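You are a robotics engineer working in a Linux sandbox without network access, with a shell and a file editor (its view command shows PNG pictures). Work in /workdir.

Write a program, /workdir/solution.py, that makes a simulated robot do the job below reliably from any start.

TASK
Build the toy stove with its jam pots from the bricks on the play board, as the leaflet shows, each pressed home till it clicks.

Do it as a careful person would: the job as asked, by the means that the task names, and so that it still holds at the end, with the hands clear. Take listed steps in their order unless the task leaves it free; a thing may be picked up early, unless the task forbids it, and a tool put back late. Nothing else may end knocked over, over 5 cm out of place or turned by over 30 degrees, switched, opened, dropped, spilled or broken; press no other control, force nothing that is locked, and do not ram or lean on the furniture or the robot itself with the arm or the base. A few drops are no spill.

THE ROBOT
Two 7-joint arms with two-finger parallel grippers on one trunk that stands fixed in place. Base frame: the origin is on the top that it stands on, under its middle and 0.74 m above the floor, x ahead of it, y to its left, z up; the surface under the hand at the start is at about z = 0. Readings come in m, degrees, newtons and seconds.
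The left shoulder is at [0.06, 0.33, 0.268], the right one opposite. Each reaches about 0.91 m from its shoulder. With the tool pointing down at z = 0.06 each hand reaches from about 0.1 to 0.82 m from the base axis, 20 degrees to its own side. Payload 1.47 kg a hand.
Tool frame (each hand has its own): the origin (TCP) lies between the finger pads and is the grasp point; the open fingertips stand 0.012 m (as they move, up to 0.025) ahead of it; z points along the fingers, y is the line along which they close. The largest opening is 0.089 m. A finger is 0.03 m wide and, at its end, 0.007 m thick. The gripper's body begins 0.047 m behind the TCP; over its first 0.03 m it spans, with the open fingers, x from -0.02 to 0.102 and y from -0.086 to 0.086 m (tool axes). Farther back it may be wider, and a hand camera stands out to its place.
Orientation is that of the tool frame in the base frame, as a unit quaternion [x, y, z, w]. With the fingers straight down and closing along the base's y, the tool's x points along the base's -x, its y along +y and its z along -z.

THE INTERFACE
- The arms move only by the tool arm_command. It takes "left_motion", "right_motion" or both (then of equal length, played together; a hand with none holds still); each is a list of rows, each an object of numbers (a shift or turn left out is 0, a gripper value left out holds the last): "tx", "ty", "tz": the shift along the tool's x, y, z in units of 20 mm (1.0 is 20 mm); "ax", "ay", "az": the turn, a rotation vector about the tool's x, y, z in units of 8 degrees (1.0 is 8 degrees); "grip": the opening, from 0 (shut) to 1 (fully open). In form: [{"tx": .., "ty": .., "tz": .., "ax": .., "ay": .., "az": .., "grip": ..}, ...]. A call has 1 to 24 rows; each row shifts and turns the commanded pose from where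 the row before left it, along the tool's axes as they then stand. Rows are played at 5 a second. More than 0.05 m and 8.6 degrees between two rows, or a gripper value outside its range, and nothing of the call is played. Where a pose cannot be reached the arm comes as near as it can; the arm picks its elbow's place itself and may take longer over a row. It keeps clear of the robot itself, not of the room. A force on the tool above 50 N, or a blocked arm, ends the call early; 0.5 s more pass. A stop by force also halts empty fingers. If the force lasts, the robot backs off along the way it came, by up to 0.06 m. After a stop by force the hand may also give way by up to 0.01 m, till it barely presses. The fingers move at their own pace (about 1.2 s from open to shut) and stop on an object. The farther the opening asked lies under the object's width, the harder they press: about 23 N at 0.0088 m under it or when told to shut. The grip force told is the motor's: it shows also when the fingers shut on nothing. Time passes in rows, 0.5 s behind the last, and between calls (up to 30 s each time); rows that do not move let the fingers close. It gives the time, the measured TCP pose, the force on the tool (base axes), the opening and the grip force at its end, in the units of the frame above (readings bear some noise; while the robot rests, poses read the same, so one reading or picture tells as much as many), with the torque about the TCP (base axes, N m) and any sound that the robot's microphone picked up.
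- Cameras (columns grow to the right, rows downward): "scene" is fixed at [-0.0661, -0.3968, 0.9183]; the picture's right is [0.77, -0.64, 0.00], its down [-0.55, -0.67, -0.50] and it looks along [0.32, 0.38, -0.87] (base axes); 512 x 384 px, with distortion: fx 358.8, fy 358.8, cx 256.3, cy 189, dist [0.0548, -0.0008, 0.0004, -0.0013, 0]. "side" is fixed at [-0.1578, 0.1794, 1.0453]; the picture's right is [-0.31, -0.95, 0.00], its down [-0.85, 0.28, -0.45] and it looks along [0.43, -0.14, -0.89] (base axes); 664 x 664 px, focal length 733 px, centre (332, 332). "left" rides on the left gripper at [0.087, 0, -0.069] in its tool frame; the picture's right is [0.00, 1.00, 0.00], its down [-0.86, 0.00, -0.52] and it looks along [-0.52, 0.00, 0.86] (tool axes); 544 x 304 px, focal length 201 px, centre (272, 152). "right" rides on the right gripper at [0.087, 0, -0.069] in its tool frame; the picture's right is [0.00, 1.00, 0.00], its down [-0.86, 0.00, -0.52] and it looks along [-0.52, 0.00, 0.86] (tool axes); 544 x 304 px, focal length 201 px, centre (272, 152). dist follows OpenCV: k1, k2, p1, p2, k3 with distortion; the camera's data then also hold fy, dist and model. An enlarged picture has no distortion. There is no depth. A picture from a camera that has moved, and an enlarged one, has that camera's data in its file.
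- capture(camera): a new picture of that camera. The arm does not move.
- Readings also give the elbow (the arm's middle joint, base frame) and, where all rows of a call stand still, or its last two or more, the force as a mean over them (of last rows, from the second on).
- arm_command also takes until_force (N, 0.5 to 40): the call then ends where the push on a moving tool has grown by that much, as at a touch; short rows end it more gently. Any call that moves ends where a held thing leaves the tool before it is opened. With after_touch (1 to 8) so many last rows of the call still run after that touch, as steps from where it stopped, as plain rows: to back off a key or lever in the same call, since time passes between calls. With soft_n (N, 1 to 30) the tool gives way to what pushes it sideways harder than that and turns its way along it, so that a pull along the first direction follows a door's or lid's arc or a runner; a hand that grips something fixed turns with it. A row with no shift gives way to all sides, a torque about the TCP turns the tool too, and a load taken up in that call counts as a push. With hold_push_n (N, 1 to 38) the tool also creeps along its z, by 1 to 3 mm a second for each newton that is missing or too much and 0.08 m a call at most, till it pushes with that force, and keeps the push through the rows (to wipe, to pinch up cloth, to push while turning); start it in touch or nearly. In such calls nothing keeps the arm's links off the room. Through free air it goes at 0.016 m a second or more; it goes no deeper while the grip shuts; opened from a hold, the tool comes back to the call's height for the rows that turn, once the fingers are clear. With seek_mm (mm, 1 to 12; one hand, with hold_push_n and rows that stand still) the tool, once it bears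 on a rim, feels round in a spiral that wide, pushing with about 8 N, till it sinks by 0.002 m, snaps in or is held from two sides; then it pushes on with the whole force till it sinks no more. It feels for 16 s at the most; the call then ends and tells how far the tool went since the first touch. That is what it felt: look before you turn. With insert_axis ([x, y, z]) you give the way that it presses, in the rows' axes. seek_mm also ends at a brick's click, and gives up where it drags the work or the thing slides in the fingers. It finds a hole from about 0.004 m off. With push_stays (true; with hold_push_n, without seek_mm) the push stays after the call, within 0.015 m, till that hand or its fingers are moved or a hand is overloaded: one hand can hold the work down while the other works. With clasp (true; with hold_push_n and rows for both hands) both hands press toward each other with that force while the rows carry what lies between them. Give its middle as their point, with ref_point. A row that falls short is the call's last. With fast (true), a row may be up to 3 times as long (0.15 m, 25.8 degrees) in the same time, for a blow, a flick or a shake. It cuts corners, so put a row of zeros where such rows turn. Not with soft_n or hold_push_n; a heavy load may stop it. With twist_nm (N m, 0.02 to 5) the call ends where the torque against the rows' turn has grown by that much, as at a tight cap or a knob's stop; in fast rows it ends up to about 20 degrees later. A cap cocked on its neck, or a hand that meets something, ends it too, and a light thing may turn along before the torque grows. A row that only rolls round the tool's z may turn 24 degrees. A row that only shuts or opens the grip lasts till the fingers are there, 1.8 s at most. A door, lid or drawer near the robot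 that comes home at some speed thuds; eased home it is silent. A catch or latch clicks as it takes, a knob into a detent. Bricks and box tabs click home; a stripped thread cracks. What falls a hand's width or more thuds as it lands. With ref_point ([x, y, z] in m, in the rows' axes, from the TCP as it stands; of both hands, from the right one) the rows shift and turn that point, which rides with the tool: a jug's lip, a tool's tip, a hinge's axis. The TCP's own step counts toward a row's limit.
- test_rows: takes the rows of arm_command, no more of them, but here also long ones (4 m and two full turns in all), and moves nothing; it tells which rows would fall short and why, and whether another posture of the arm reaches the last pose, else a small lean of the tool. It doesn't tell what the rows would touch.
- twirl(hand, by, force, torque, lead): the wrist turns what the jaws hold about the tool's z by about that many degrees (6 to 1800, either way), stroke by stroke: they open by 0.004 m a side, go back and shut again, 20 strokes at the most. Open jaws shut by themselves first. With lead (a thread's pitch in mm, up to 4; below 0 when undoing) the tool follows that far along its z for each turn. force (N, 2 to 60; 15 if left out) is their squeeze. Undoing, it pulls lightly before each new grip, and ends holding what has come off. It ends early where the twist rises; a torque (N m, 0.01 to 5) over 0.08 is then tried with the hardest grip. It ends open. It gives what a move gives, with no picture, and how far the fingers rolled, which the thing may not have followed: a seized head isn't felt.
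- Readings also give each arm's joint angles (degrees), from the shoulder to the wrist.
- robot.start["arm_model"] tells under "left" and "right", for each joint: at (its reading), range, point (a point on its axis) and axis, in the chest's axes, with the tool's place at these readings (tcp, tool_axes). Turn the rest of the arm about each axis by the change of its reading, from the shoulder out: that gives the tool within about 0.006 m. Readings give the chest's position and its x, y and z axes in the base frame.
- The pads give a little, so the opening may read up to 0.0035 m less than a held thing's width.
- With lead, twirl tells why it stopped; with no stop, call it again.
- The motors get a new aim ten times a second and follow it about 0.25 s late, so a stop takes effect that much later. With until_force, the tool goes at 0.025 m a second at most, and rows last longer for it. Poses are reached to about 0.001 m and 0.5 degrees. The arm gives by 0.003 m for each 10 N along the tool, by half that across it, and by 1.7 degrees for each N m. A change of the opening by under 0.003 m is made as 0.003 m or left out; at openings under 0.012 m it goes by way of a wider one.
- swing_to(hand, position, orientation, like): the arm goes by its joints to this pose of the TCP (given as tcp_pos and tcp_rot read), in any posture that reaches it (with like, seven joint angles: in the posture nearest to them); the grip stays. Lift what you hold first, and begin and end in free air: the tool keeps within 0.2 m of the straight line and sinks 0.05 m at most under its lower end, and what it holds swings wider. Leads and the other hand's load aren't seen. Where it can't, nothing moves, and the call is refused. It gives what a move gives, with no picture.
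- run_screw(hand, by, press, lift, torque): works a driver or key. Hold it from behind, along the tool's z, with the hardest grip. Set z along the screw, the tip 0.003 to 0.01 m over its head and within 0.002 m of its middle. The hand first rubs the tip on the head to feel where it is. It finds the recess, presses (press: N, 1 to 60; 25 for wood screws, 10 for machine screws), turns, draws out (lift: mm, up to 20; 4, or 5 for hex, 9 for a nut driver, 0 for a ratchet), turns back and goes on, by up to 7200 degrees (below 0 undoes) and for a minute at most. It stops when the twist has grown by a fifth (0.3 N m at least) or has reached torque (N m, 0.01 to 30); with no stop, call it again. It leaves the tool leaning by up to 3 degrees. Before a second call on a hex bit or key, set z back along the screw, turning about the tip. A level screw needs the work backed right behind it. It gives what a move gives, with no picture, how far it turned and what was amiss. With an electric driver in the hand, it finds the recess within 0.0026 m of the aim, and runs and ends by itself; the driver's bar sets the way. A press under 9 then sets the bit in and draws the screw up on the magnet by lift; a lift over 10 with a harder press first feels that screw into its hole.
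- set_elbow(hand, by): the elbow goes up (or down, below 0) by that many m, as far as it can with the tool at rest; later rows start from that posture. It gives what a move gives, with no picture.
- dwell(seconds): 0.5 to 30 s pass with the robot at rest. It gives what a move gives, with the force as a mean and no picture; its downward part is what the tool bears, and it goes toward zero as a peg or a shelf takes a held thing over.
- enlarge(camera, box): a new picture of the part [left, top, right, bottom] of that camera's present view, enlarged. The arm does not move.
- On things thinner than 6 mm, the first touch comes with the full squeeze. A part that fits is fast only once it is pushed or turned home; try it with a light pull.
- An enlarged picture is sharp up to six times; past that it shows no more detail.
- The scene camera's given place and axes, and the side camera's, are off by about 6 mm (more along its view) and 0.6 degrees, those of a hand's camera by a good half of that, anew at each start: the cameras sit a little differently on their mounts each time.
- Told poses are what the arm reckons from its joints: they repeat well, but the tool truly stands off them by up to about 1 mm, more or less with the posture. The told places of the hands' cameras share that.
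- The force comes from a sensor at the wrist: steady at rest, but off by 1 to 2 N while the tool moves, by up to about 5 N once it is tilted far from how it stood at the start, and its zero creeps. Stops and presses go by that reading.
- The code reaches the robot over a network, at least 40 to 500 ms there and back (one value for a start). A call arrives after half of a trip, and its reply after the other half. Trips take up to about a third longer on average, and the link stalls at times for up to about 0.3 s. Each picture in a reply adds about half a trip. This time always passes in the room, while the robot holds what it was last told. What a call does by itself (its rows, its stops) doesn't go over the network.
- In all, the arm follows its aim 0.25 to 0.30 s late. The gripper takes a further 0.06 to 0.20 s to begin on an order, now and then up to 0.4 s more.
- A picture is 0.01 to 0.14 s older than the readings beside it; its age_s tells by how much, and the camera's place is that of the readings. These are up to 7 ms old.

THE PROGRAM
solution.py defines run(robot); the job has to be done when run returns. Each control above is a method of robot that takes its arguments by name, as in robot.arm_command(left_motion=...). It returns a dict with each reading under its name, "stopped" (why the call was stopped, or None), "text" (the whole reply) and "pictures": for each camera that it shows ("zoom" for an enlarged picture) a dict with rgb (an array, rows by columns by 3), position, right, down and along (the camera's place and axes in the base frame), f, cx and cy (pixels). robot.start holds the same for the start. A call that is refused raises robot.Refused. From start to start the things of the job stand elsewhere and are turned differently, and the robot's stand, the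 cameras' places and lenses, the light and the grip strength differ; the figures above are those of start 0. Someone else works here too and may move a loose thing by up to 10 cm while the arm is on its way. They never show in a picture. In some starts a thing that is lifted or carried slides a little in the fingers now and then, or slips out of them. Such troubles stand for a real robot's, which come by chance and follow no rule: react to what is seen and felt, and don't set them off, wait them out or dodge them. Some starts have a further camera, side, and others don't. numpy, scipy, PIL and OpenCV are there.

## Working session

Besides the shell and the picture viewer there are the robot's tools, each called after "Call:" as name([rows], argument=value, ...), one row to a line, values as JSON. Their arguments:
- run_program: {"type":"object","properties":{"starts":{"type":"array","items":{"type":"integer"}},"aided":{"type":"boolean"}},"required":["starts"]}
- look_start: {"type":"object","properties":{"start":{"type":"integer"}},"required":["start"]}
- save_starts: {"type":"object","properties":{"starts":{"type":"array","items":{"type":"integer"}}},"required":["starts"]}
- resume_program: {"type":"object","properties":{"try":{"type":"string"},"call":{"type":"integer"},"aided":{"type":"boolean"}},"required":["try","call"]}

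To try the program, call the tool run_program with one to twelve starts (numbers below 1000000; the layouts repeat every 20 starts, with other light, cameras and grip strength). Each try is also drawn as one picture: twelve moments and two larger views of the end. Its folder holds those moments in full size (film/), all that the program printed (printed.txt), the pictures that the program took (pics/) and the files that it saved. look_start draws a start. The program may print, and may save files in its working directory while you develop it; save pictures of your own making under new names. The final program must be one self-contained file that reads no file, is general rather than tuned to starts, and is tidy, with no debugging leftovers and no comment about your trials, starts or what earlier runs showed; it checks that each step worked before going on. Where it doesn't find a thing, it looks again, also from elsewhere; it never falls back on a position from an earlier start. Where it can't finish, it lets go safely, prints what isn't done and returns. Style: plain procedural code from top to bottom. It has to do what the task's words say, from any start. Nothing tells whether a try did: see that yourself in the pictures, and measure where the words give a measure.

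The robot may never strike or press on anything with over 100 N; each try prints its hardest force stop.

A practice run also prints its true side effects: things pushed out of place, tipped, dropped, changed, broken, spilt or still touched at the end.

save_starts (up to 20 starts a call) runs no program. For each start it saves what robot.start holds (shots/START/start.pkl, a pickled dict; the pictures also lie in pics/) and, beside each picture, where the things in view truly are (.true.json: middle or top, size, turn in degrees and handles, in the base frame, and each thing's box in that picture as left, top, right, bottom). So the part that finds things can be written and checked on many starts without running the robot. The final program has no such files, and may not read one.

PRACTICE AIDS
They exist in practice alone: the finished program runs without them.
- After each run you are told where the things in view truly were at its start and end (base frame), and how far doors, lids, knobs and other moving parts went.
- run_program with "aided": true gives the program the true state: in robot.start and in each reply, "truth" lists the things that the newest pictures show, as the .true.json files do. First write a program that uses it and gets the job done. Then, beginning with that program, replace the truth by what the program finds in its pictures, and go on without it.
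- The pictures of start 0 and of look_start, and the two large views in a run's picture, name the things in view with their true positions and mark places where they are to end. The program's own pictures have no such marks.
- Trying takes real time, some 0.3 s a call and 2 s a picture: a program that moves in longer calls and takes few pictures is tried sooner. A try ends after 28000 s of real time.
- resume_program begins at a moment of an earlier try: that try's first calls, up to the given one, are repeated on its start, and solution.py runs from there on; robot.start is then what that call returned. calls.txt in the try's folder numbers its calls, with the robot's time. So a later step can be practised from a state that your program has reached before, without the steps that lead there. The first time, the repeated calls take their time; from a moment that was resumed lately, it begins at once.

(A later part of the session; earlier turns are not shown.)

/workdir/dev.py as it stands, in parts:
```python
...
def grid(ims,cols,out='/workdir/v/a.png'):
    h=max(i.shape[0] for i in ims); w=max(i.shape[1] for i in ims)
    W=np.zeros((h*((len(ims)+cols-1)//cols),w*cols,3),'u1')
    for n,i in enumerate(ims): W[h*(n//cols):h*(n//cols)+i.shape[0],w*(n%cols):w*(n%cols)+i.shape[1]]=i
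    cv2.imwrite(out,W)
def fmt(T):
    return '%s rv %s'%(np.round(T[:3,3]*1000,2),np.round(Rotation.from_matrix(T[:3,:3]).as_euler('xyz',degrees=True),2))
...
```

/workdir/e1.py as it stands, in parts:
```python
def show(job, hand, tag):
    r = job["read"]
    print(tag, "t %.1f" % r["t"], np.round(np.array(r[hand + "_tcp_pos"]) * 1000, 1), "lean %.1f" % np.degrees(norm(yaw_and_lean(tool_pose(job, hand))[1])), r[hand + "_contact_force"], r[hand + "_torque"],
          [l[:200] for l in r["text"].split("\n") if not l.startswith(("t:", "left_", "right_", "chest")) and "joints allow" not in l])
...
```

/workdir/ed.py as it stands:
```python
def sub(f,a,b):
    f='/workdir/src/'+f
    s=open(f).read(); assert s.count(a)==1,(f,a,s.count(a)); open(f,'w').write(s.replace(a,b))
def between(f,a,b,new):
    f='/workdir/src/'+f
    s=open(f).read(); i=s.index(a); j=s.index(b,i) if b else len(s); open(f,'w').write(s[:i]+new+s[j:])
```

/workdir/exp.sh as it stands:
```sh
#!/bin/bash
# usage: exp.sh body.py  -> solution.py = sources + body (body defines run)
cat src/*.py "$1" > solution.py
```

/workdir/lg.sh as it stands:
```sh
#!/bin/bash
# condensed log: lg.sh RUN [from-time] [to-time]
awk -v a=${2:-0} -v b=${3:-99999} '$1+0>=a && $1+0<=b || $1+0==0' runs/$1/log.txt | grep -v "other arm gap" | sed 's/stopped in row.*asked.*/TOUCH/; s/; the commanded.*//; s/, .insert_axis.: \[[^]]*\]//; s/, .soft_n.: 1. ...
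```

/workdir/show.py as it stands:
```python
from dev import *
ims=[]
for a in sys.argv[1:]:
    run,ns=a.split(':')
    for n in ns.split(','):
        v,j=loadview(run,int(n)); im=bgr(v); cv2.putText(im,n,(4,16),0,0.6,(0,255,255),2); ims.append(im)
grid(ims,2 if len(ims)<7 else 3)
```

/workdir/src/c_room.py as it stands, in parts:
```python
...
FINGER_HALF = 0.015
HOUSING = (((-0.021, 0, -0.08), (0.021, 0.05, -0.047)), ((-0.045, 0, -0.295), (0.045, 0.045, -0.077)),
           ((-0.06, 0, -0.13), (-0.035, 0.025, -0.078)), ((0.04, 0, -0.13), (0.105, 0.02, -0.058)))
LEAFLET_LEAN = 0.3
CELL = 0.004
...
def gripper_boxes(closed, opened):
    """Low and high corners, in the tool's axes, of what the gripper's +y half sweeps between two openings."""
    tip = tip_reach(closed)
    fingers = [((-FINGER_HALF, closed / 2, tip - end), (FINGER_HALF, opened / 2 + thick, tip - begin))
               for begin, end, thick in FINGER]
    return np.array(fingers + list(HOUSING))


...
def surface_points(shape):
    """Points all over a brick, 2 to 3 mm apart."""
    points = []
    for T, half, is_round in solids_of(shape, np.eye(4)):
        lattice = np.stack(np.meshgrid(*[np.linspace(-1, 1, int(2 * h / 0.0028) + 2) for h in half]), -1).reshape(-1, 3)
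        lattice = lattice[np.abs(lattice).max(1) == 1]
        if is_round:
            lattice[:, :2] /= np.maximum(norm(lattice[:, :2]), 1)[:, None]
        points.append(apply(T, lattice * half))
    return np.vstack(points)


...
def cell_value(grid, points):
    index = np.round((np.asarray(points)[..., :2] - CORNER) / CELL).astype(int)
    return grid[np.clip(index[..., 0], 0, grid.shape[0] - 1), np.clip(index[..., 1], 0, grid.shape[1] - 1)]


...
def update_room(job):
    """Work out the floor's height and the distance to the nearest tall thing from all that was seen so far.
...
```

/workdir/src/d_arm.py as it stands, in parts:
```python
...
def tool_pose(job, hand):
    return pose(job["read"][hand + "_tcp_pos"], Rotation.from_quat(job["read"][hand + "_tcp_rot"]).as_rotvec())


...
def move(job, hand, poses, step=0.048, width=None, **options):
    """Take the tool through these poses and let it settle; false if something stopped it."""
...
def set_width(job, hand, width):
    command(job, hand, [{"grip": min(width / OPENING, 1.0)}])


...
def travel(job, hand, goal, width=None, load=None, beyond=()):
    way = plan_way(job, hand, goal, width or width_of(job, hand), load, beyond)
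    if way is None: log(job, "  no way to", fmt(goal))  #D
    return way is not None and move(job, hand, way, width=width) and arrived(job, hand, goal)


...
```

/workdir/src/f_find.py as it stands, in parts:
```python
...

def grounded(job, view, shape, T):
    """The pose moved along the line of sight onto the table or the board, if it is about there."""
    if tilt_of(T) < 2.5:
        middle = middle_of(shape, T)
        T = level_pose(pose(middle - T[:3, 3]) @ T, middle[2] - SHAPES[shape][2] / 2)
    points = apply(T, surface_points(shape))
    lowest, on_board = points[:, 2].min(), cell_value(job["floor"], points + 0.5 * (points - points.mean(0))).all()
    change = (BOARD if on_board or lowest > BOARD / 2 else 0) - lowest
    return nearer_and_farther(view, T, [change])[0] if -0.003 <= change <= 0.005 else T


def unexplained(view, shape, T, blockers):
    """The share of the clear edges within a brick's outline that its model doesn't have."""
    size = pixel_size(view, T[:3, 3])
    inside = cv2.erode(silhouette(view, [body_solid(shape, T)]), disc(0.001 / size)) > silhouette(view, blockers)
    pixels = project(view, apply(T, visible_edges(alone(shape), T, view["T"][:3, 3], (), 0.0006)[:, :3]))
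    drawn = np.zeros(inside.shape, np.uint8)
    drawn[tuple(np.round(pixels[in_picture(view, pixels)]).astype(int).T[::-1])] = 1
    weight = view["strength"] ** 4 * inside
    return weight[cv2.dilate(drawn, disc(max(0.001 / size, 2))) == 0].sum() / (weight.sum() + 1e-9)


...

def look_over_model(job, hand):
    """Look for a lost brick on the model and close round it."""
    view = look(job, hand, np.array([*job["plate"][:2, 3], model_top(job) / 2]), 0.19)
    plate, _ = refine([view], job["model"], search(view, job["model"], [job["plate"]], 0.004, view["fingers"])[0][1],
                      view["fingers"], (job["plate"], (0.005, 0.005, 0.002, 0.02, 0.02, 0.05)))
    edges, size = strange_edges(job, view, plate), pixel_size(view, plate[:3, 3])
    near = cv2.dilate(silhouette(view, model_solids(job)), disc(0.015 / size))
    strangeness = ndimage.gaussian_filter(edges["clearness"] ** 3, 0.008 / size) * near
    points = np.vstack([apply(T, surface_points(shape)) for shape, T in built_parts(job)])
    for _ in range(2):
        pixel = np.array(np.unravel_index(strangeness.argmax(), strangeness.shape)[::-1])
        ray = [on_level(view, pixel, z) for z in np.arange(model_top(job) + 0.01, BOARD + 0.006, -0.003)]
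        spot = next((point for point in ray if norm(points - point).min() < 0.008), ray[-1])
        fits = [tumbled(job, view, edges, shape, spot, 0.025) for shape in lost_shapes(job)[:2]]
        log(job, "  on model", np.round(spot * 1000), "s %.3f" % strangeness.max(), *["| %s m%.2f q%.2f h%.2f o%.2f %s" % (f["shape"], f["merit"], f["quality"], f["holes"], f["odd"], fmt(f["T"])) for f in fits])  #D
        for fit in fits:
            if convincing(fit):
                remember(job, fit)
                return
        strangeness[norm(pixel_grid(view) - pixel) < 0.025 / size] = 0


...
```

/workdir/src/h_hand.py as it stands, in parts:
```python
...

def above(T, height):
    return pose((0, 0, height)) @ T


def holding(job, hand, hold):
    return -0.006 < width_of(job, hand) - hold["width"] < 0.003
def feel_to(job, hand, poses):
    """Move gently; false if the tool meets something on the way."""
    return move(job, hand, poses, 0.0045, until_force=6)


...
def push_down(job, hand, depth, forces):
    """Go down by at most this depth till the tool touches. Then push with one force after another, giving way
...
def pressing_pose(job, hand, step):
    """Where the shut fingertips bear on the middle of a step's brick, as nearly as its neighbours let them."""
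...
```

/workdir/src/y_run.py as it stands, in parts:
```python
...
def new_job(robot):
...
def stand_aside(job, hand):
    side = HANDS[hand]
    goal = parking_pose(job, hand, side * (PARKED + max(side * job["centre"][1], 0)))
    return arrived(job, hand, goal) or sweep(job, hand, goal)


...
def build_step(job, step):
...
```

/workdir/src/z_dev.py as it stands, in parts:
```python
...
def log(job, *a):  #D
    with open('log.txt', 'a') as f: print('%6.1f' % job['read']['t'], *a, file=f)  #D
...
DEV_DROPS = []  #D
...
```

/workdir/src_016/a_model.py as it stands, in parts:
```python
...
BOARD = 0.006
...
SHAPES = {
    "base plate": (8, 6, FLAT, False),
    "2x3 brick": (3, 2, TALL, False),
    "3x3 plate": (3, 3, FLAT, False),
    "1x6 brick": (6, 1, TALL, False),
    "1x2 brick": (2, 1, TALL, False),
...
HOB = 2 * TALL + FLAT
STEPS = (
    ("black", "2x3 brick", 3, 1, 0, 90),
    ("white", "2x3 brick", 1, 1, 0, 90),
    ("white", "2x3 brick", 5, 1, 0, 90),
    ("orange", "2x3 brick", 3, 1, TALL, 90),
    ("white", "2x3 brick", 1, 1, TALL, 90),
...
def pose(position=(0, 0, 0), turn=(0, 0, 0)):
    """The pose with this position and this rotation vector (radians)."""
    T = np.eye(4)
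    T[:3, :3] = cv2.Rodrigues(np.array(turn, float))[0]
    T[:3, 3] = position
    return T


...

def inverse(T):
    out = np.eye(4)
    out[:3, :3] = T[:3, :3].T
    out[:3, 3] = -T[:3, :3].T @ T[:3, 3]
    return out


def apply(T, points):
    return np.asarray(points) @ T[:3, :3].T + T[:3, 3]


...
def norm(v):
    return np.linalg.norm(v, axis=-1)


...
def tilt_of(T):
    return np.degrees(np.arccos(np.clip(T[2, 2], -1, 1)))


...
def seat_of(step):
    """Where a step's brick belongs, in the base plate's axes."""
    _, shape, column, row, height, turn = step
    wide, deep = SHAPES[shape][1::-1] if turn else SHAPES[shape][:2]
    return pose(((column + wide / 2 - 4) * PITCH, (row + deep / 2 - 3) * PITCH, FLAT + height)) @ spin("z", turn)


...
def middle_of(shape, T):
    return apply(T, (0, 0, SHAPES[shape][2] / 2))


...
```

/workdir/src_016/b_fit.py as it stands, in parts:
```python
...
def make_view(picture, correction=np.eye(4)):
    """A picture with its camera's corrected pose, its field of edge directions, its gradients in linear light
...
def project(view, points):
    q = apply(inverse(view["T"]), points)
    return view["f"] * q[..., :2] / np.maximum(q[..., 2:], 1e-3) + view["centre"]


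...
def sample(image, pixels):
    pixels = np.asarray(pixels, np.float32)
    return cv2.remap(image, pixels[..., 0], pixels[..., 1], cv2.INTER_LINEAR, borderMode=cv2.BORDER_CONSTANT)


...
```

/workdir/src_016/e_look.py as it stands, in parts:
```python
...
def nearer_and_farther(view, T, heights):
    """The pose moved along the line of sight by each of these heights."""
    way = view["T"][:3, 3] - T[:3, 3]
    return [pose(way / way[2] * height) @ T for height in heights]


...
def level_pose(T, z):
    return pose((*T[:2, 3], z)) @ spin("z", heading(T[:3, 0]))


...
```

```bash
cd /workdir && ./lg.sh 018_start20 674 | grep -vE "^ ?[0-9.]+ >|picture|plate \[" | tail -n +13 | head -70; ./lg.sh 018_start20 1100 | tail -30
```

```text
 674.8 STEP 16
 674.8 plan left direct red cost 7.30 tool [169.7 222.9 35.2] [180. 10. -45.5] H [-5.5 0. 36.7] [172.9 7.1 -45.4]
 684.2 found red small round brick [160.7 230.4 0. ] [0. 0. 4.4] raw z -0.3 m 0.83 [ 1.37 1.56 -0.44 -2.72]
 684.2 again [-0.7 -0.9 0. ] [0. 0. 4.9]
 695.4 DROP at [267.7 -35.5 163.7] [ 175.1 -4. -149.3]
 700.3 LOST
 708.2 identify [ 236. -126. 14.] | small round brick m0.79 q0.84 h0.00 o0.13 t91 | small round brick m0.21 q0.53 h0.00 o0.78 t10 | small round brick m0.09 q0.40 h0.00 o0.77 t0
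 708.2 found red small round brick [ 235.3 -133.6 14.1] [ 91.1 -0. 164.4] raw z 12.1 m 0.79 [ 1.26 1.46 -0.63 -2.51]
 708.2 plan right RELAY red cost 33.67 tool [ 238.5 -121.9 32.4] [-180. 1.1 74.4] H [-11.7 -0. 18.5] [-90. 0. -90.]
 717.6 found red small round brick [ 235.5 -135.3 14.1] [ 91.2 4.1 164.2] raw z 13.4 m 0.67 [ 1.01 1.11 -0.53 -2.01]
 717.6 again [-0.7 -0. -1.6] [ 0.1 -0.3 -4.1]
 725.0 hold [ 0.6 -0.7 -0.3] [-0.9 0.2 -0. ] q 0.85 H [-12.4 0.2 19.2] [-91.1 -0.1 -90. ]
 730.7 hold [-0.4 0. 0.4] [-0.2 0.1 -0. ] q 0.83 H [-12. 0.7 19.2] [-91.3 -0.1 -90.1]
 735.3 found red small round brick [393.7 68.2 14.5] [92.6 9.7 30.5] raw z 12.3 m 0.75 [ 1.31 1.55 -0.6 -2.19]
 735.3 plan right RELAY red cost 10.43 tool [407.1 44.8 36. ] [-179.6 37.5 -59.7] H [-8.3 -0. 33.5] [-125.4 -8.2 -84.2]
 740.7 found red small round brick [393.5 68.7 13.8] [90.2 13.8 30.2] raw z 13.8 m 0.91 [ 1.03 1.26 -0.55 -2.8 ]
 740.7 again [ 0.2 -0.7 -0.5] [-2.3 -0.5 -4. ]
 748.2 hold [-0.2 -0.2 0.8] [ 0. 0.6 -0. ] q 0.86 H [-8.1 0.8 33.8] [-125.2 -8.7 -84.9]
 754.9 hold [ 1.2 -3.2 -2.6] [-11.6 -2.4 0.1] q 0.86 H [-8.4 0.2 38. ] [-137.1 -7.2 -83. ]
 759.4 found red small round brick [398. 56.7 6. ] [ 0. 0. 164.7] raw z 5.7 m 0.82 [ 0.65 0.96 -0.4 -1.63]
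 759.4 plan left direct red cost 3.31 tool [400. 64. 38.9] [180. 0. 74.7] H [-7.5 0. 32.9] [180. 0. -90.]
 769.8 found red small round brick [397.5 58. 6. ] [ 0. 0. 168.1] raw z 5.7 m 0.73 [ 1.02 1.33 -0.55 -2.44]
 769.8 again [ 0.8 -1.1 0. ] [0. 0. 3.5]
 783.9 DROP at [244.5 17.2 206.2] [ 178.8 0.8 -134. ]
 788.8 LOST
 796.7 identify [212. 46. 14.] | small round brick m0.61 q0.68 h0.00 o0.14 t91 | small round brick m0.16 q0.35 h0.00 o0.21 t19 | small round brick m-0.03 q0.29 h0.03 o0.50 t5
 796.7 found red small round brick [218.2 46.9 8. ] [ 90.8 0.5 -82.8] raw z 4.8 m 0.61 [ 1.26 1.42 -0.58 -3.46]
 796.7 plan left RELAY red cost 33.97 tool [198.4 44.3 26.2] [ 179.5 0.8 -172.8] H [-19.7 -0. 18.5] [-90. 0. -90.]
 807.5 found red small round brick [219.1 45.8 8.3] [ 91.9 5.6 -83.4] raw z 7.6 m 0.68 [ 1.35 1.49 -0.58 -1.89]
 807.5 again [ 1.2 0.3 -0.7] [ 1.1 -0.7 -5.1]
 815.3 hold [ 0.2 -0.3 0.3] [-1.7 -0.6 0. ] q 0.82 H [-19.5 -0.1 18.3] [-91.5 -0. -89.7]
 824.1 hold [ 0. -0.3 0.7] [ 0. -0.2 -0. ] q 0.75 H [-18.8 -0.1 18.6] [-91.5 -0. -89.5]
 828.5 found red small round brick [393.1 51.1 14.4] [ 92. -4.1 149.9] raw z 12.6 m 0.76 [ 1.11 1.37 -0.57 -2.17]
 828.5 plan left RELAY red cost 10.92 tool [406.2 74.5 36.1] [178.9 37. 59.4] H [-8.4 -0. 33.4] [-125.1 4.1 -92.9]
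 834.0 found red small round brick [392.8 51.1 13.7] [ 90.2 -8.1 150. ] raw z 13.8 m 0.93 [ 0.99 1.3 -0.55 -2.82]
 834.0 again [ 0.2 -0.7 -0.1] [-1.8 0.3 4. ]
 841.5 hold [-0.1 0.1 0.2] [-0.1 0.2 0. ] q 0.87 H [-7.8 0.3 32.4] [-125.2 4. -93.5]
 849.0 hold [ 0.1 -0.6 -0.7] [ 0.3 -0.4 0. ] q 0.86 H [-8. 0.2 33.3] [-124.9 4.2 -93.2]
 854.0 found red small round brick [398.6 61. 6. ] [0. 0. 3.1] raw z 5.5 m 0.83 [ 1.08 1.23 -0.57 -2.4 ]
 854.0 plan left direct red cost 3.11 tool [402. 67.7 38.9] [180. 0. 63.1] H [-7.5 0. 32.9] [180. 0. 60.]
 863.0 found red small round brick [398.8 61.1 6. ] [0. 0. 5.8] raw z 5.7 m 0.79 [ 0.99 1.31 -0.55 -2.48]
 863.0 again [0.2 0.1 0. ] [0. 0. 2.7]
 876.2 DROP at [252.4 -6.2 201.6] [ 173. 10.2 -134.6]
 881.3 LOST
 889.2 on model [356. 79. 17.] s 0.140 | small round brick m-1.73 q0.28 h1.00 o0.04 [362.7 79. 6. ] [ 0. 0. 92.6]
 889.2 on model [355. 117. 17.] s 0.126 | small round brick m-1.02 q0.35 h0.00 o0.92 [355.2 103.6 25.9] [-123.1 -89.4 121.7]
 896.8 on model [327. 37. 35.] s 0.187 | small round brick m-0.63 q0.40 h0.00 o0.08 [325.6 29.2 18.3] [-21.5 -27.9 -89.6]
 896.8 on model [327. 68. 23.] s 0.166 | small round brick m-0.73 q0.44 h0.00 o0.43 [335.2 33.8 39.7] [-155.3 -20.2 77.9]
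 909.0 identify [ -3. -275. 14.] | small round brick m0.03 q0.42 h0.00 o0.74 t83 | small round brick m-1.08 q0.24 h0.71 o0.83 t16 | small round brick m-2.36 q0.23 h1.00 o0.65 t4
 909.0 identify [ -36. -336. 14.] | small round brick m-1.00 q0.28 h0.00 o0.46 t18 | small round brick m-1.08 q0.24 h0.00 o0.60 t6 | small round brick m-1.11 q0.26 h0.00 o0.70 t91
 909.0 on model [264. 92. 41.] s 0.142 | small round brick m-0.75 q0.30 h0.00 o0.13 [259. 87.6 39.2] [ 25. -7.2 -75.6]
 909.0 on model [266. 33. 41.] s 0.103 | small round brick m-0.72 q0.33 h0.00 o0.11 [265.3 33.6 26.8] [-24.5 -19.7 101.5]
 921.2 on model [275. 52. 98.] s 0.175 | small round brick m-0.79 q0.24 h0.00 o0.08 [268.9 51.4 98.2] [ 21.3 10.7 158.9]
 921.2 on model [252. 67. 17.] s 0.098 | small round brick m-1.58 q0.53 h1.00 o0.27 [242. 53.1 22.9] [-106.3 -72.8 105.6]
 939.9 identify [-36. 334. 14.] | small round brick m-1.03 q0.32 h0.00 o0.59 t14 | small round brick m-1.14 q0.24 h0.00 o0.69 t10 | small round brick m-1.19 q0.39 h0.00 o0.61 t99
 939.9 on model [266. 31. 41.] s 0.097 | small round brick m-0.69 q0.64 h0.00 o0.84 [252.1 29.1 20.8] [ -6.4 -65.3 -173.1]
 939.9 on model [265. 92. 41.] s 0.082 | small round brick m-0.75 q0.58 h0.00 o0.82 [266.7 92.1 34. ] [ 146.1 -63.8 -141.3]
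 951.7 on model [326. 102. 32.] s 0.138 | small round brick m-0.76 q0.37 h0.00 o0.31 [329.4 109.6 28.1] [154.6 -22.6 -76.7]
 951.7 on model [326. 65. 23.] s 0.134 | small round brick m-0.75 q0.38 h0.00 o0.32 [336.9 43.1 37.6] [148.1 -35.2 -71. ]
 966.3 on model [328. 26. 26.] s 0.191 | small round brick m-0.83 q0.30 h0.00 o0.34 [340.7 30.8 44. ] [162.8 -3.1 -79.8]
 966.3 on model [329. 60. 23.] s 0.114 | small round brick m-0.51 q0.50 h0.00 o0.02 [338.4 62.9 29.9] [166.2 5.4 -98.2]
 981.3 identify [ -6. -276. 14.] | small round brick m0.61 q0.76 h0.00 o0.16 t91 | small round brick m-0.09 q0.33 h0.00 o0.76 t17 | small round brick m-0.15 q0.27 h0.00 o0.79 t0
 981.3 found red small round brick [ -12. -277.4 8. ] [90.7 0.1 75.9] raw z 7.1 m 0.61 [ 1.23 1.46 -0.56 -2.25]
 981.3 plan right RELAY red cost 41.86 tool [ -14.2 -276.7 30.6] [-179.8 34.3 166. ] H [10.8 -0. 20. ] [-55. 0. 90.]
 981.3 no way to [ -47. -268.4 80.1] [-179.8 34.3 166. ]
 981.3 no plan
 993.4 identify [ -5. -276. 14.] | small round brick m0.34 q0.67 h0.00 o0.63 t90 | small round brick m0.33 q0.67 h0.00 o0.66 t90 | small round brick m-0.88 q0.28 h0.60 o0.64 t16
 993.4 identify [ -34. -336. 14.] | small round brick m-1.19 q0.29 h0.00 o0.56 t95 | small round brick m-1.47 q0.23 h0.01 o0.83 t17 | small round brick m-1.61 q0.20 h0.30 o0.46 t0
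 993.4 on model [265. 97. 38.] s 0.110 | small round brick m-0.63 q0.42 h0.00 o0.13 [257.9 94.1 35.5] [ 29.8 -8.8 -61.2]
 993.4 on model [266. 31. 41.] s 0.110 | small round brick m-0.65 q0.47 h0.00 o0.32 [253.7 30.5 13.2] [ -13.4 -68.5 -165. ]
1119.3 > l 13 [300.7 400.3 249.5] yaw -163.9 lean 0.4 F [0.1, -0.2, -0.3] w 88.8 0
1122.6 > r 13 [ 399.8 -299.1 250.3] yaw -89.9 lean 0.2 F [-0.7, 0.1, -0.2] w 88.8 0
1122.6 picture 200 right zoom 1.0
1128.4 > r 24 [ 400.6 -197.5 249.5] yaw 116.0 lean 0.4 F [-0.9, -0.2, -0.1] w 88.8 0
1130.0 > r 5 [ 400.5 -180.3 250.1] yaw 90.0 lean 0.7 F [-0.7, 0.2, -0.3] w 88.8 0
1130.0 picture 201 right zoom 1.0
1130.0 picture 202 right zoom 4.0
1130.0 identify [ 562. -102. 14.] | small round brick m-1.17 q0.28 h0.05 o0.40 t94 | small round brick m-1.54 q0.23 h0.19 o0.54 t3 | small round brick m-1.78 q0.26 h0.54 o0.54 t15
1130.0 picture 203 right zoom 4.0
1130.0 identify [ 734. -104. 14.] | small round brick m-1.06 q0.30 h0.00 o0.38 t86 | small round brick m-1.34 q0.19 h0.02 o0.76 t16 | small round brick m-2.26 q0.16 h0.97 o0.34 t3
1137.1 > r 24 [ 245.8 -170.1 249.5] yaw -85.7 lean 0.1 F [-0.9, 0.0, -0.5] w 88.8 0
1139.1 > r 7 [ 200.2 -180.5 249.5] yaw -45.0 lean 0.1 F [-0.6, 0.2, -0.2] w 88.8 0
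1139.1 picture 204 right zoom 1.0
1139.1 picture 205 right zoom 3.1
1139.1 identify [ -4. -277. 14.] | small round brick m0.46 q0.73 h0.00 o0.56 t90 | small round brick m0.43 q0.70 h0.00 o0.55 t90 | small round brick m-0.89 q0.26 h0.62 o0.64 t0
1139.1 found red small round brick [ -12.2 -277.2 7.7] [89.8 1.1 75.9] raw z 8.0 m 0.46 [ 1.34 1.5 -0.56 -1.68]
1139.1 plan right RELAY red cost 41.68 tool [ -14.7 -276.1 30.3] [-178.6 35.2 166.7] H [10.8 -0. 20. ] [-55. 0. 90.]
1139.1 no way to [ -48. -266.8 79.3] [-178.6 35.2 166.7]
1139.1 result False
1139.1 TIPS ('red', 'small round brick', 7, 0, 0, 0)
1148.0 > r 15 [259.8 3.1 90.8] yaw -118.9 lean 0.1 F [-0.4, -0.5, -0.4] w 39.6 0
1149.5 > r 1 [259.8 3. 90.7] yaw -118.9 lean 0.1 F [-0.5, -0.4, -0.4] w 0.0 17
1151.5 > r 7 {'until_force': 6} [260.6 2.1 66. ] yaw -118.9 lean 0.1 F [-0.4, -0.3, -0.1] w 0.0 16
1153.5 > r 8 {'until_force': 4} [261. 2.3 59.8] yaw -118.9 lean 0.1 F [-0.5, -0.2, 0.3] w 0.0 17 TOUCH
1155.1 > r 5 {'hold_push_n': 16} [262.3 4.5 57.9] yaw -119.0 lean 3.2 F [1.5, 1.6, 12.5] w 0.0 17
1156.7 > r 5 {'hold_push_n': 22} [262.2 4.7 57. ] yaw -119.1 lean 4.9 F [-0.1, -0.1, 19.3] w 0.0 17 heard: pop
1157.7 > r 2 [261.6 2.5 57.8] yaw -119.2 lean 4.0 F [1.6, 2.0, 7.0] w 0.0 17
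1158.8 > r 2 [258.7 -1.3 95.5] yaw -118.5 lean 0.5 F [-0.2, 0.2, -0.5] w 0.0 17
1160.4 > r 1 [258.7 -1.5 95.5] yaw -118.5 lean 0.5 F [-0.6, 0.1, -0.1] w 50.0 0
1160.4 clicks -1
```

```bash
cd /workdir; ls v
```

```text
a.png
leaf.png
side0.png
side1.png
side2.png
side3.png
```

```bash
cd /workdir && cat > e3.py <<'E'

def _run(robot):
    job = new_job(robot)
    stand_aside(job, "right")
    cam = robot.start["pictures"]["scene"]
    p = np.array([0.33, 0.05, 0.2]); y = np.array(cam["position"]) - p; y /= norm(y)
    z = np.array([0, 0, -1.0]); z -= y * (y @ z); z /= norm(z)
    for sign in (1, -1):
        R = np.column_stack([np.cross(sign * y, z), sign * y, z])
        try:
            job["read"] = robot.swing_to(hand="left", position=[float(v) for v in p], orientation=[float(v) for v in Rotation.from_matrix(R).as_quat()])
        except robot.Refused as e:
            print(e); continue
        set_width(job, "left", 0)
        v = make_view(cam); c = project(v, apply(tool_pose(job, "left"), (0.025, 0, -0.05)))
        pic = robot.enlarge(camera="scene", box=[float(c[0] - 52), float(c[1] - 39), float(c[0] + 52), float(c[1] + 39)])["pictures"]["zoom"]
        pickle.dump((pic, tool_pose(job, "left")), open("side%d.pkl" % sign, "wb"))
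E
./exp.sh e3.py
```

```text
(no output)
```

Call:
run_program(starts=[0])

```text
start 0: the program ran to its end; ended at 20 s after 9 calls; force stops 0; side effects: none; picture: runs/019_start0/film.png
truly, at the start (base frame, m): green base plate middle [0.301, 0.061, 0.011], turned -90.0 degrees; black two-by-three brick middle [0.248, 0.491, 0.012], turned -169.0 degrees; white two-by-three brick middle [0.448, 0.021, 0.018], turned -14.0 degrees; white two-by-three brick middle [0.456, 0.338, 0.018], turned 153.0 degrees; orange two-by-three brick middle [0.486, -0.22, 0.018], turned -1.0 degrees; white two-by-three brick middle [0.121, 0.428, 0.012], turned 123.0 degrees; white two-by-three brick middle [0.388, 0.416, 0.015], turned 74.0 degrees; dark grey three-by-three building plate middle [0.414, -0.243, 0.011], turned 6.0 degrees; dark grey three-by-three building plate middle [0.298, -0.052, 0.011], turned 81.0 degrees; white one-by-six brick middle [0.245, -0.19, 0.018], turned 101.0 degrees; purple round brick middle [0.163, -0.033, 0.012], turned 157.0 degrees; blue round brick middle [0.506, 0.162, 0.018], turned 96.0 degrees; red round plate middle [0.096, -0.217, 0.005], turned -117.0 degrees; blue round brick middle [0.087, 0.177, 0.012], turned -69.0 degrees; yellow one-by-two brick middle [0.398, 0.218, 0.018], turned 22.0 degrees; black round plate middle [0.35, -0.26, 0.011], turned -179.0 degrees
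truly, at the end (base frame, m): green base plate middle [0.301, 0.061, 0.011], turned -90.0 degrees; black two-by-three brick middle [0.248, 0.491, 0.012], turned -169.0 degrees; white two-by-three brick middle [0.448, 0.021, 0.018], turned -14.0 degrees; white two-by-three brick middle [0.456, 0.338, 0.018], turned 153.0 degrees; orange two-by-three brick middle [0.486, -0.22, 0.018], turned -1.0 degrees; white two-by-three brick middle [0.121, 0.428, 0.012], turned 123.0 degrees; white two-by-three brick middle [0.388, 0.416, 0.015], turned 74.0 degrees; dark grey three-by-three building plate middle [0.414, -0.243, 0.011], turned 6.0 degrees; dark grey three-by-three building plate middle [0.298, -0.052, 0.011], turned 81.0 degrees; white one-by-six brick middle [0.245, -0.19, 0.018], turned 101.0 degrees; purple round brick middle [0.163, -0.033, 0.012], turned 157.0 degrees; blue round brick middle [0.506, 0.162, 0.018], turned 96.0 degrees; red round plate middle [0.096, -0.217, 0.005], turned -117.0 degrees; blue round brick middle [0.087, 0.177, 0.012], turned -69.0 degrees; yellow one-by-two brick middle [0.398, 0.218, 0.018], turned 22.0 degrees; black round plate middle [0.35, -0.26, 0.011], turned -179.0 degrees
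```

```bash
cd /workdir && ls runs/019_start0; python3 - <<'E'
from dev import *
import os
ims=[]
for s in (1,-1):
    f='runs/019_start0/side%d.pkl'%s
    if not os.path.exists(f): continue
    pic,T=pickle.load(open(f,'rb')); v=make_view(pic)
    # rectify onto the tool's x-z plane, 5 px per mm
    xs=np.arange(-70,120,0.25); zs=np.arange(-130,40,0.25)
    P=np.dstack([np.tile(xs,(len(zs),1)),np.zeros((len(zs),len(xs))),np.tile(zs[:,None],(1,len(xs)))])/1000
    im=sample(np.clip(np.sqrt(v['rgb']/255)*300,0,255),project(v,apply(T,P))).astype('u1')[...,::-1].copy()
    for lo,hi in gripper_boxes(0,0):
        cv2.rectangle(im,(int((lo[0]*1000+70)*4),int((lo[2]*1000+130)*4)),(int((hi[0]*1000+70)*4),int((hi[2]*1000+130)*4)),(0,0,255),1)
    ims.append(im)
grid(ims,2)
E
```

```text
calls.txt
film
film.png
log.txt
pics
printed.txt
side-1.pkl
side1.pkl
solution.py
```

View /workdir/v/a.png

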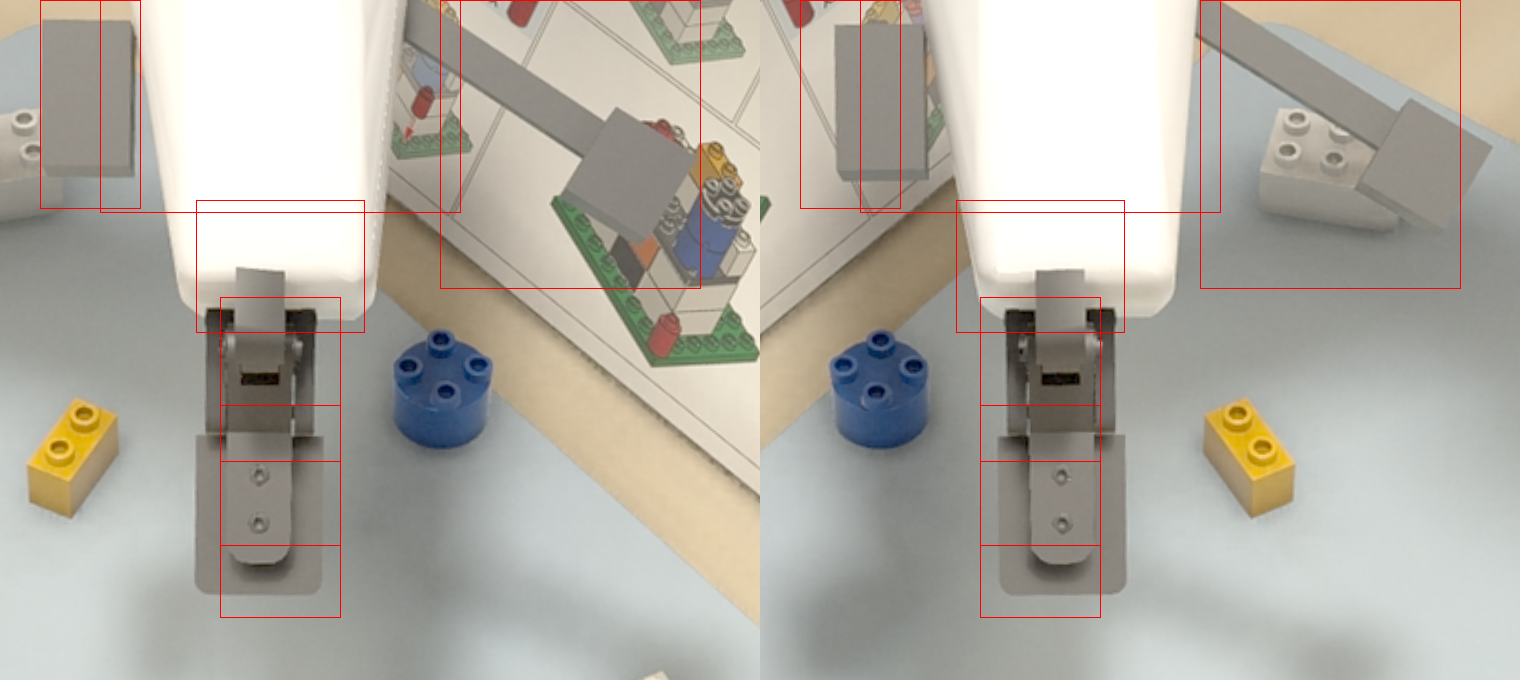

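```bash
cd /workdir && python3 - <<'E'
from ed import *
between('c_room.py','HOUSING =','LEAFLET_LEAN','''HOUSING = (((-0.021, 0, -0.08), (0.0315, 0.05, -0.045)), ((-0.045, 0, -0.295), (0.045, 0.045, -0.077)),
           ((-0.06, 0, -0.13), (-0.035, 0.025, -0.078)), ((0.04, 0, -0.13), (0.112, 0.02, -0.074)),
           ((0.072, 0, -0.08), (0.101, 0.02, -0.062)))
''')
sub('a_model.py','''    if is_round:
        angles = np.arctan2(eye[1], eye[0]) + np.array([-1, 1]) * np.arccos(min(a / norm(eye[:2]), 1))
''','''    if is_round:
        angles = np.arctan2(eye[1], eye[0]) + np.array([-1, 1]) * np.arccos(a / max(norm(eye[:2]), a))
''')
E
cat simplan.py; for r in 011_start11 011_start12 011_start13 011_start14 011_start15 011_start16 011_start19 011_start3 011_start7 011_start8 016_start21; do python3 simplan.py runs/$r 2>&1 | tail -2 | cut -c1-300; done
```

```text
from dev import *
import dev
dev.VERBOSE=False
def desc(job,plan):
    y,lean=yaw_and_lean(plan['tool'])
    return '%s c%.1f at %s lean %.0f roll %.0f r %.2f'%(plan['hand'][0],plan['cost'],np.round(plan['tool'][:2,3],2),np.degrees(norm(lean)),wrist_roll(job,plan['hand'],plan['tool']),norm(wrist_offset(job,plan['hand'],plan['tool'])))
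full='-v' in sys.argv
for run in [a for a in sys.argv[1:] if a!='-v']:
    job=pickle.load(open(run+'/job.pkl','rb')); t0=time.time(); print(run)
    for step in STEPS:
        job['tried']=[]
        for k in range(6):
            bricks=[b for b in job['loose'] if (b['colour'],b['shape'])==step[:2]]
            t=time.time(); holds=seat_holds(job,step,bricks)
            plan=choose_plan(job,step,holds,k==0)
            if plan and plan['placing'] is not None:
                job['busy']=plan['hand']
                G=plan['placing']
                if full or plan['cost']>6.5: print('  ',step[:2],desc(job,plan),'| holds',len(holds),'place',np.round(G[:3,3]*1000,1),'yaw %.0f'%yaw_and_lean(G)[0],'%.1fs'%(time.time()-t))
                forget(job,plan['brick']); break
            if not plan: print('  ',step[:2],'NO PLAN',len(holds),[fmt(b['T']) for b in bricks]); forget(job,bricks[0]); break
            job['busy']=plan['hand']; forget(job,plan['brick'])
            hold=dict(plan['hold'],colour=step[0]); t1=time.time()
            rest=resting_plan(job,plan['hand'],hold,step,holds)
            if not rest: print('  ',step[:2],'NO REST',desc(job,plan)); break
            T=rest['tool']@hold['H']
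            print('  ',step[:2],'RELAY',desc(job,plan),'->',fmt(T),'c%.1f'%rest['cost'],'%.1fs %.1fs'%(t1-t,time.time()-t1))
            T=pose((0,0,-apply(T,surface_points(step[1]))[:,2].min()+cell_value(job['floor'],T[:3,3])))@T
            job['loose'].append({'colour':step[0],'shape':step[1],'T':T})
        job['model'].append((step[1],seat_of(step)))
    print('   time %.1f'%(time.time()-t0))
   ('yellow', '1x2 brick') RELAY l c4.5 at [0.18 0.41] lean 24 roll 169 r 0.24 -> [334. 220.   6.] rv [  0.  -0. -30.] c0.0 0.5s 0.1s
   time 8.6
   ('white', '1x6 brick') RELAY r c5.1 at [ 0.2  -0.26] lean 17 roll 166 r 0.23 -> [398.  28.   6.] rv [  0.   0. 120.] c0.3 0.3s 0.1s
   time 8.6
   ('white', '2x3 brick') RELAY l c6.4 at [0.51 0.44] lean 33 roll 185 r 0.33 -> [398. 188.   6.] rv [0. 0. 0.] c0.3 0.5s 0.1s
   time 8.5
   ('yellow', '1x2 brick') RELAY l c4.9 at [0.08 0.46] lean 24 roll 196 r 0.23 -> [334.  60.   6.] rv [ 0. -0. 60.] c0.2 0.5s 0.1s
   time 9.9
   ('purple', 'round brick') RELAY l c6.0 at [0.1  0.02] lean 24 roll 278 r 0.28 -> [398. 220.   6.] rv [   0.   -0. -150.] c0.3 1.6s 0.1s
   time 10.3
   ('red', 'round plate') RELAY r c9.5 at [ 0.07 -0.22] lean 24 roll 157 r 0.20 -> [398.  28.   6.] rv [ -0.  -0. -30.] c0.3 0.8s 0.1s
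   time 8.3
   ('black', 'round plate') RELAY r c6.4 at [ 0.17 -0.45] lean 12 roll 208 r 0.21 -> [ 398. -100.    6.] rv [ -0.  -0. -30.] c0.1 0.9s 0.1s
   time 11.1
   ('blue', 'round brick') RELAY l c6.2 at [0.08 0.43] lean 35 roll 180 r 0.25 -> [398. 220.   6.] rv [ 0. -0. -0.] c0.3 1.7s 0.2s
   time 9.7
   ('black', 'round plate') RELAY r c5.9 at [ 0.11 -0.05] lean 12 roll 70 r 0.26 -> [398. 220.   6.] rv [-0. -0.  0.] c0.8 0.7s 0.1s
   time 9.4
   ('black', 'round plate') RELAY r c7.4 at [ 0.1 -0.2] lean 24 roll 183 r 0.23 -> [398.  -4.   6.] rv [   0.   -0. -120.] c0.2 0.9s 0.1s
   time 11.8
   ('black', 'round plate') RELAY r c6.0 at [ 0.12 -0.16] lean 12 roll 160 r 0.22 -> [366. -36.   6.] rv [ -0.  -0. -30.] c0.4 0.7s 0.1s
   time 8.6
```

```bash
cd /workdir && for r in 011_start11 011_start12 011_start13 011_start14 011_start15 011_start16 011_start19 011_start3 011_start6 011_start7 011_start8 011_start9 016_start20 016_start21; do python3 simplan.py -v runs/$r 2>&1 | grep -E "NO |small|Error" | cut -c1-200; done
```

```text
   ('red', 'small round brick') l c5.3 at [0.22 0.4 ] lean 10 roll 183 r 0.22 | holds 28 place [ 4.8 -4.8 31.7] yaw 135 2.1s
   ('red', 'small round brick') l c3.1 at [0.41 0.21] lean 0 roll 152 r 0.37 | holds 28 place [ 5.3 -5.3 32.9] yaw 135 1.9s
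   ('red', 'small round brick') l c4.3 at [0.43 0.4 ] lean 0 roll 135 r 0.38 | holds 28 place [ 5.3 -5.3 32.9] yaw 135 2.0s
   ('grey', '3x3 plate') NO PLAN 16 ['[258.79 -74.3    0.  ] rv [ 0.    0.   35.43]']
   ('red', 'small round brick') l c5.5 at [0.19 0.24] lean 10 roll 182 r 0.20 | holds 28 place [ 4.8 -4.8 31.7] yaw 135 2.1s
   ('red', 'small round brick') r c6.3 at [0.16 0.24] lean 10 roll 117 r 0.59 | holds 28 place [ 4.8 -4.8 31.7] yaw 135 2.1s
   ('red', 'small round brick') l c3.1 at [0.33 0.44] lean 0 roll 123 r 0.30 | holds 28 place [ 5.3 -5.3 32.9] yaw 135 2.1s
   ('red', 'small round brick') l c3.4 at [0.31 0.15] lean 0 roll 180 r 0.31 | holds 28 place [ 5.3 -5.3 32.9] yaw 135 2.1s
   ('red', 'small round brick') l c3.2 at [0.5  0.46] lean 0 roll 72 r 0.46 | holds 28 place [ 5.3 -5.3 32.9] yaw 135 2.1s
   ('red', 'small round brick') l c3.1 at [0.49 0.37] lean 0 roll 295 r 0.43 | holds 28 place [ 5.3 -5.3 32.9] yaw 135 2.1s
   ('red', 'small round brick') l c4.4 at [0.42 0.67] lean 0 roll 286 r 0.50 | holds 28 place [ 5.3 -5.3 32.9] yaw 135 2.1s
   ('red', 'small round brick') l c3.9 at [0.22 0.2 ] lean 10 roll 175 r 0.24 | holds 28 place [ 4.8 -4.8 31.7] yaw 135 2.0s
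   ('red', 'small round brick') l c3.8 at [0.25 0.1 ] lean 0 roll 185 r 0.30 | holds 28 place [ 5.3 -5.3 32.9] yaw 135 2.1s
   ('red', 'small round brick') l c7.3 at [0.17 0.22] lean 10 roll 179 r 0.20 | holds 28 place [  5.9 -10.2  35.2] yaw 120 2.2s
   ('red', 'small round brick') l c3.4 at [0.35 0.2 ] lean 0 roll 157 r 0.32 | holds 28 place [ 5.3 -5.3 32.9] yaw 135 2.3s
```

```bash
cd /workdir && python3 simplan.py -v runs/011_start14 2>&1 | cut -c1-200; python3 - <<'E'
from dev import *
job=pickle.load(open('runs/011_start14/job.pkl','rb')); print(fmt(job['plate']))
for b in job['loose']:
    if norm(b['T'][:2,3]-(0.259,-0.074))<0.15: print(b['colour'],b['shape'],fmt(b['T']))
E
```

```text
runs/011_start14
   ('black', '2x3 brick') r c5.9 at [0.46 0.12] lean 9 roll 318 r 0.63 | holds 32 place [-7.5  0.  32.7] yaw -0 0.3s
   ('white', '2x3 brick') l c2.9 at [0.44 0.34] lean 0 roll 265 r 0.38 | holds 16 place [ 0.   2.5 31.4] yaw 90 0.2s
   ('white', '2x3 brick') l c2.2 at [0.42 0.21] lean 0 roll 285 r 0.38 | holds 16 place [-0.  -2.5 31.4] yaw 90 0.2s
   ('orange', '2x3 brick') l c5.4 at [0.46 0.02] lean 9 roll 39 r 0.53 | holds 32 place [ 7.5 -0.  32.7] yaw 180 0.2s
   ('white', '2x3 brick') l c3.6 at [0.27 0.41] lean 0 roll 285 r 0.23 | holds 16 place [ 0.   2.5 31.4] yaw 90 0.1s
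   ('white', '2x3 brick') l c4.0 at [0.24 0.23] lean 0 roll 109 r 0.20 | holds 16 place [-0.  -2.5 31.4] yaw 90 0.2s
   ('grey', '3x3 plate') r c4.8 at [ 0.39 -0.13] lean 0 roll 93 r 0.38 | holds 16 place [-0.   0.  24.7] yaw -0 0.1s
   ('grey', '3x3 plate') NO PLAN 16 ['[258.79 -74.3    0.  ] rv [ 0.    0.   35.43]']
   ('white', '1x6 brick') r c2.4 at [ 0.15 -0.03] lean 0 roll 223 r 0.31 | holds 16 place [-0.   0.  32.9] yaw -0 0.1s
   ('purple', 'round brick') r c4.8 at [ 0.07 -0.13] lean 0 roll 76 r 0.20 | holds 29 place [-0.  -2.5 32.7] yaw 90 0.8s
   ('blue', 'round brick') l c2.5 at [0.33 0.12] lean 0 roll 163 r 0.34 | holds 29 place [-0.  -2.5 32.7] yaw 90 0.9s
   ('red', 'round plate') r c5.3 at [ 0.18 -0.13] lean 10 roll 179 r 0.28 | holds 70 place [-1.6 -2.8 28.3] yaw -120 0.5s
   ('blue', 'round brick') RELAY l c4.4 at [-0.    0.47] lean 24 roll 179 r 0.26 -> [334.  60.   6.] rv [ 0. -0. -0.] c0.2 1.7s 0.1s
   ('blue', 'round brick') l c2.0 at [0.33 0.06] lean 0 roll 255 r 0.38 | holds 192 place [ 0.  -0.  35.3] yaw 120 1.0s
   ('yellow', '1x2 brick') RELAY l c4.9 at [0.08 0.46] lean 24 roll 196 r 0.23 -> [334.  60.   6.] rv [ 0. -0. 60.] c0.2 0.5s 0.1s
   ('yellow', '1x2 brick') l c4.0 at [0.33 0.06] lean 10 roll 278 r 0.38 | holds 20 place [-0.7  0.  37.7] yaw 180 0.1s
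   ('black', 'round plate') r c2.8 at [ 0.28 -0.2 ] lean 0 roll 66 r 0.26 | holds 112 place [-0.   0.  26.1] yaw -60 0.6s
   ('red', 'small round brick') l c5.5 at [0.19 0.24] lean 10 roll 182 r 0.20 | holds 28 place [ 4.8 -4.8 31.7] yaw 135 2.0s
   time 9.7
[226.58 108.99   6.  ] rv [  0.     0.   -88.32]
grey 3x3 plate [ 385.36 -129.53    6.  ] rv [ 0.    0.   34.99]
red round plate [ 182.28 -128.09    6.  ] rv [ 0.    0.   -2.52]
black round plate [ 280.39 -200.03    6.  ] rv [ 0.    0.   66.34]
white 1x6 brick [150.25 -32.08   6.  ] rv [  0.     0.   116.32]
grey 3x3 plate [258.79 -74.3    0.  ] rv [ 0.    0.   35.43]
```

```bash
cd /workdir && python3 - <<'E'
from ed import *
sub('f_find.py','''        look_over_model(job, hand)
    update_room(job)
''','''        look_over_model(job, hand)
    update_room(job)
    for brick in job["loose"]:
        lowest, floor = ground_under(job, brick["shape"], brick["T"])
        brick["T"] = above(brick["T"], max(floor - lowest, 0))
''')
between('f_find.py','def grounded','def unexplained','''def ground_under(job, shape, T):
    """The height of a brick's lowest point, and that of the lowest ground under it and close round it."""
    points = apply(T, surface_points(shape))
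    return points[:, 2].min(), cell_value(job["floor"], points + 0.5 * (points - points.mean(0))).min()


def grounded(job, view, shape, T):
    """The pose moved along the line of sight onto the table or the board, if it is about there."""
    if tilt_of(T) < 2.5:
        middle = middle_of(shape, T)
        T = level_pose(pose(middle - T[:3, 3]) @ T, middle[2] - SHAPES[shape][2] / 2)
    lowest, floor = ground_under(job, shape, T)
    change = (BOARD if lowest > BOARD / 2 else floor) - lowest
    return nearer_and_farther(view, T, [change])[0] if -0.003 <= change <= 0.005 else T


''')
sub('h_hand.py','''def above(T, height):
    return pose((0, 0, height)) @ T


''','')
sub('a_model.py','''def inverse(T):''','''def above(T, height):
    return pose((0, 0, height)) @ T


def inverse(T):''')
E
cat > e2.py <<'E'

def _run(robot):
    job = pickle.load(open("/workdir/runs/016_start20/job15.pkl", "rb")); job.update(robot=robot, read=robot.start, clicks=0, busy="right")
    for b in job["loose"]: b["light"] = -1
    job["loose"] = [b for b in job["loose"] if b["colour"] != "black"]
    hand = "right"
    push_down(job, hand, 0.0076, (13, 18, 22, 26))
    set_width(job, hand, 0.04); move(job, hand, [above(tool_pose(job, hand), 0.05)])
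    job["model"].append((STEPS[14][1], seat_of(STEPS[14])))
    log(job, "STEP 16")
    log(job, "result", build_step(job, STEPS[15]))
    job["model"].append((STEPS[15][1], seat_of(STEPS[15])))
    full = job["model"]
    def tips(step, n):
        hand = job["busy"]
        job["model"] = full[:n] + full[n + 1:]
        job["clicks"] = 0; log(job, "TIPS", step)
        tool = pressing_pose(job, hand, step)
        job["model"] = full
        if tool is not None and travel(job, hand, above(tool, 0.03), 0.04):
            set_width(job, hand, 0)
            if feel_to(job, hand, [above(tool, 0.006)]):
                push_down(job, hand, 0.009, (16, 22, 27, 32, 38))
            move(job, hand, [above(tool, 0.04)])
        log(job, "clicks", job["clicks"])
    for step, n in ((STEPS[15], 16), (STEPS[14], 15), (STEPS[13], 14), (STEPS[11], 12), (("white", "small round brick", 1, 3, HOB, 0), 9), (("white", "small round brick", 6, 3, HOB, 0), 9)):
        tips(step, n)
E
./exp.sh e2.py; python3 -c "import solution"
```

```text
(no output)
```

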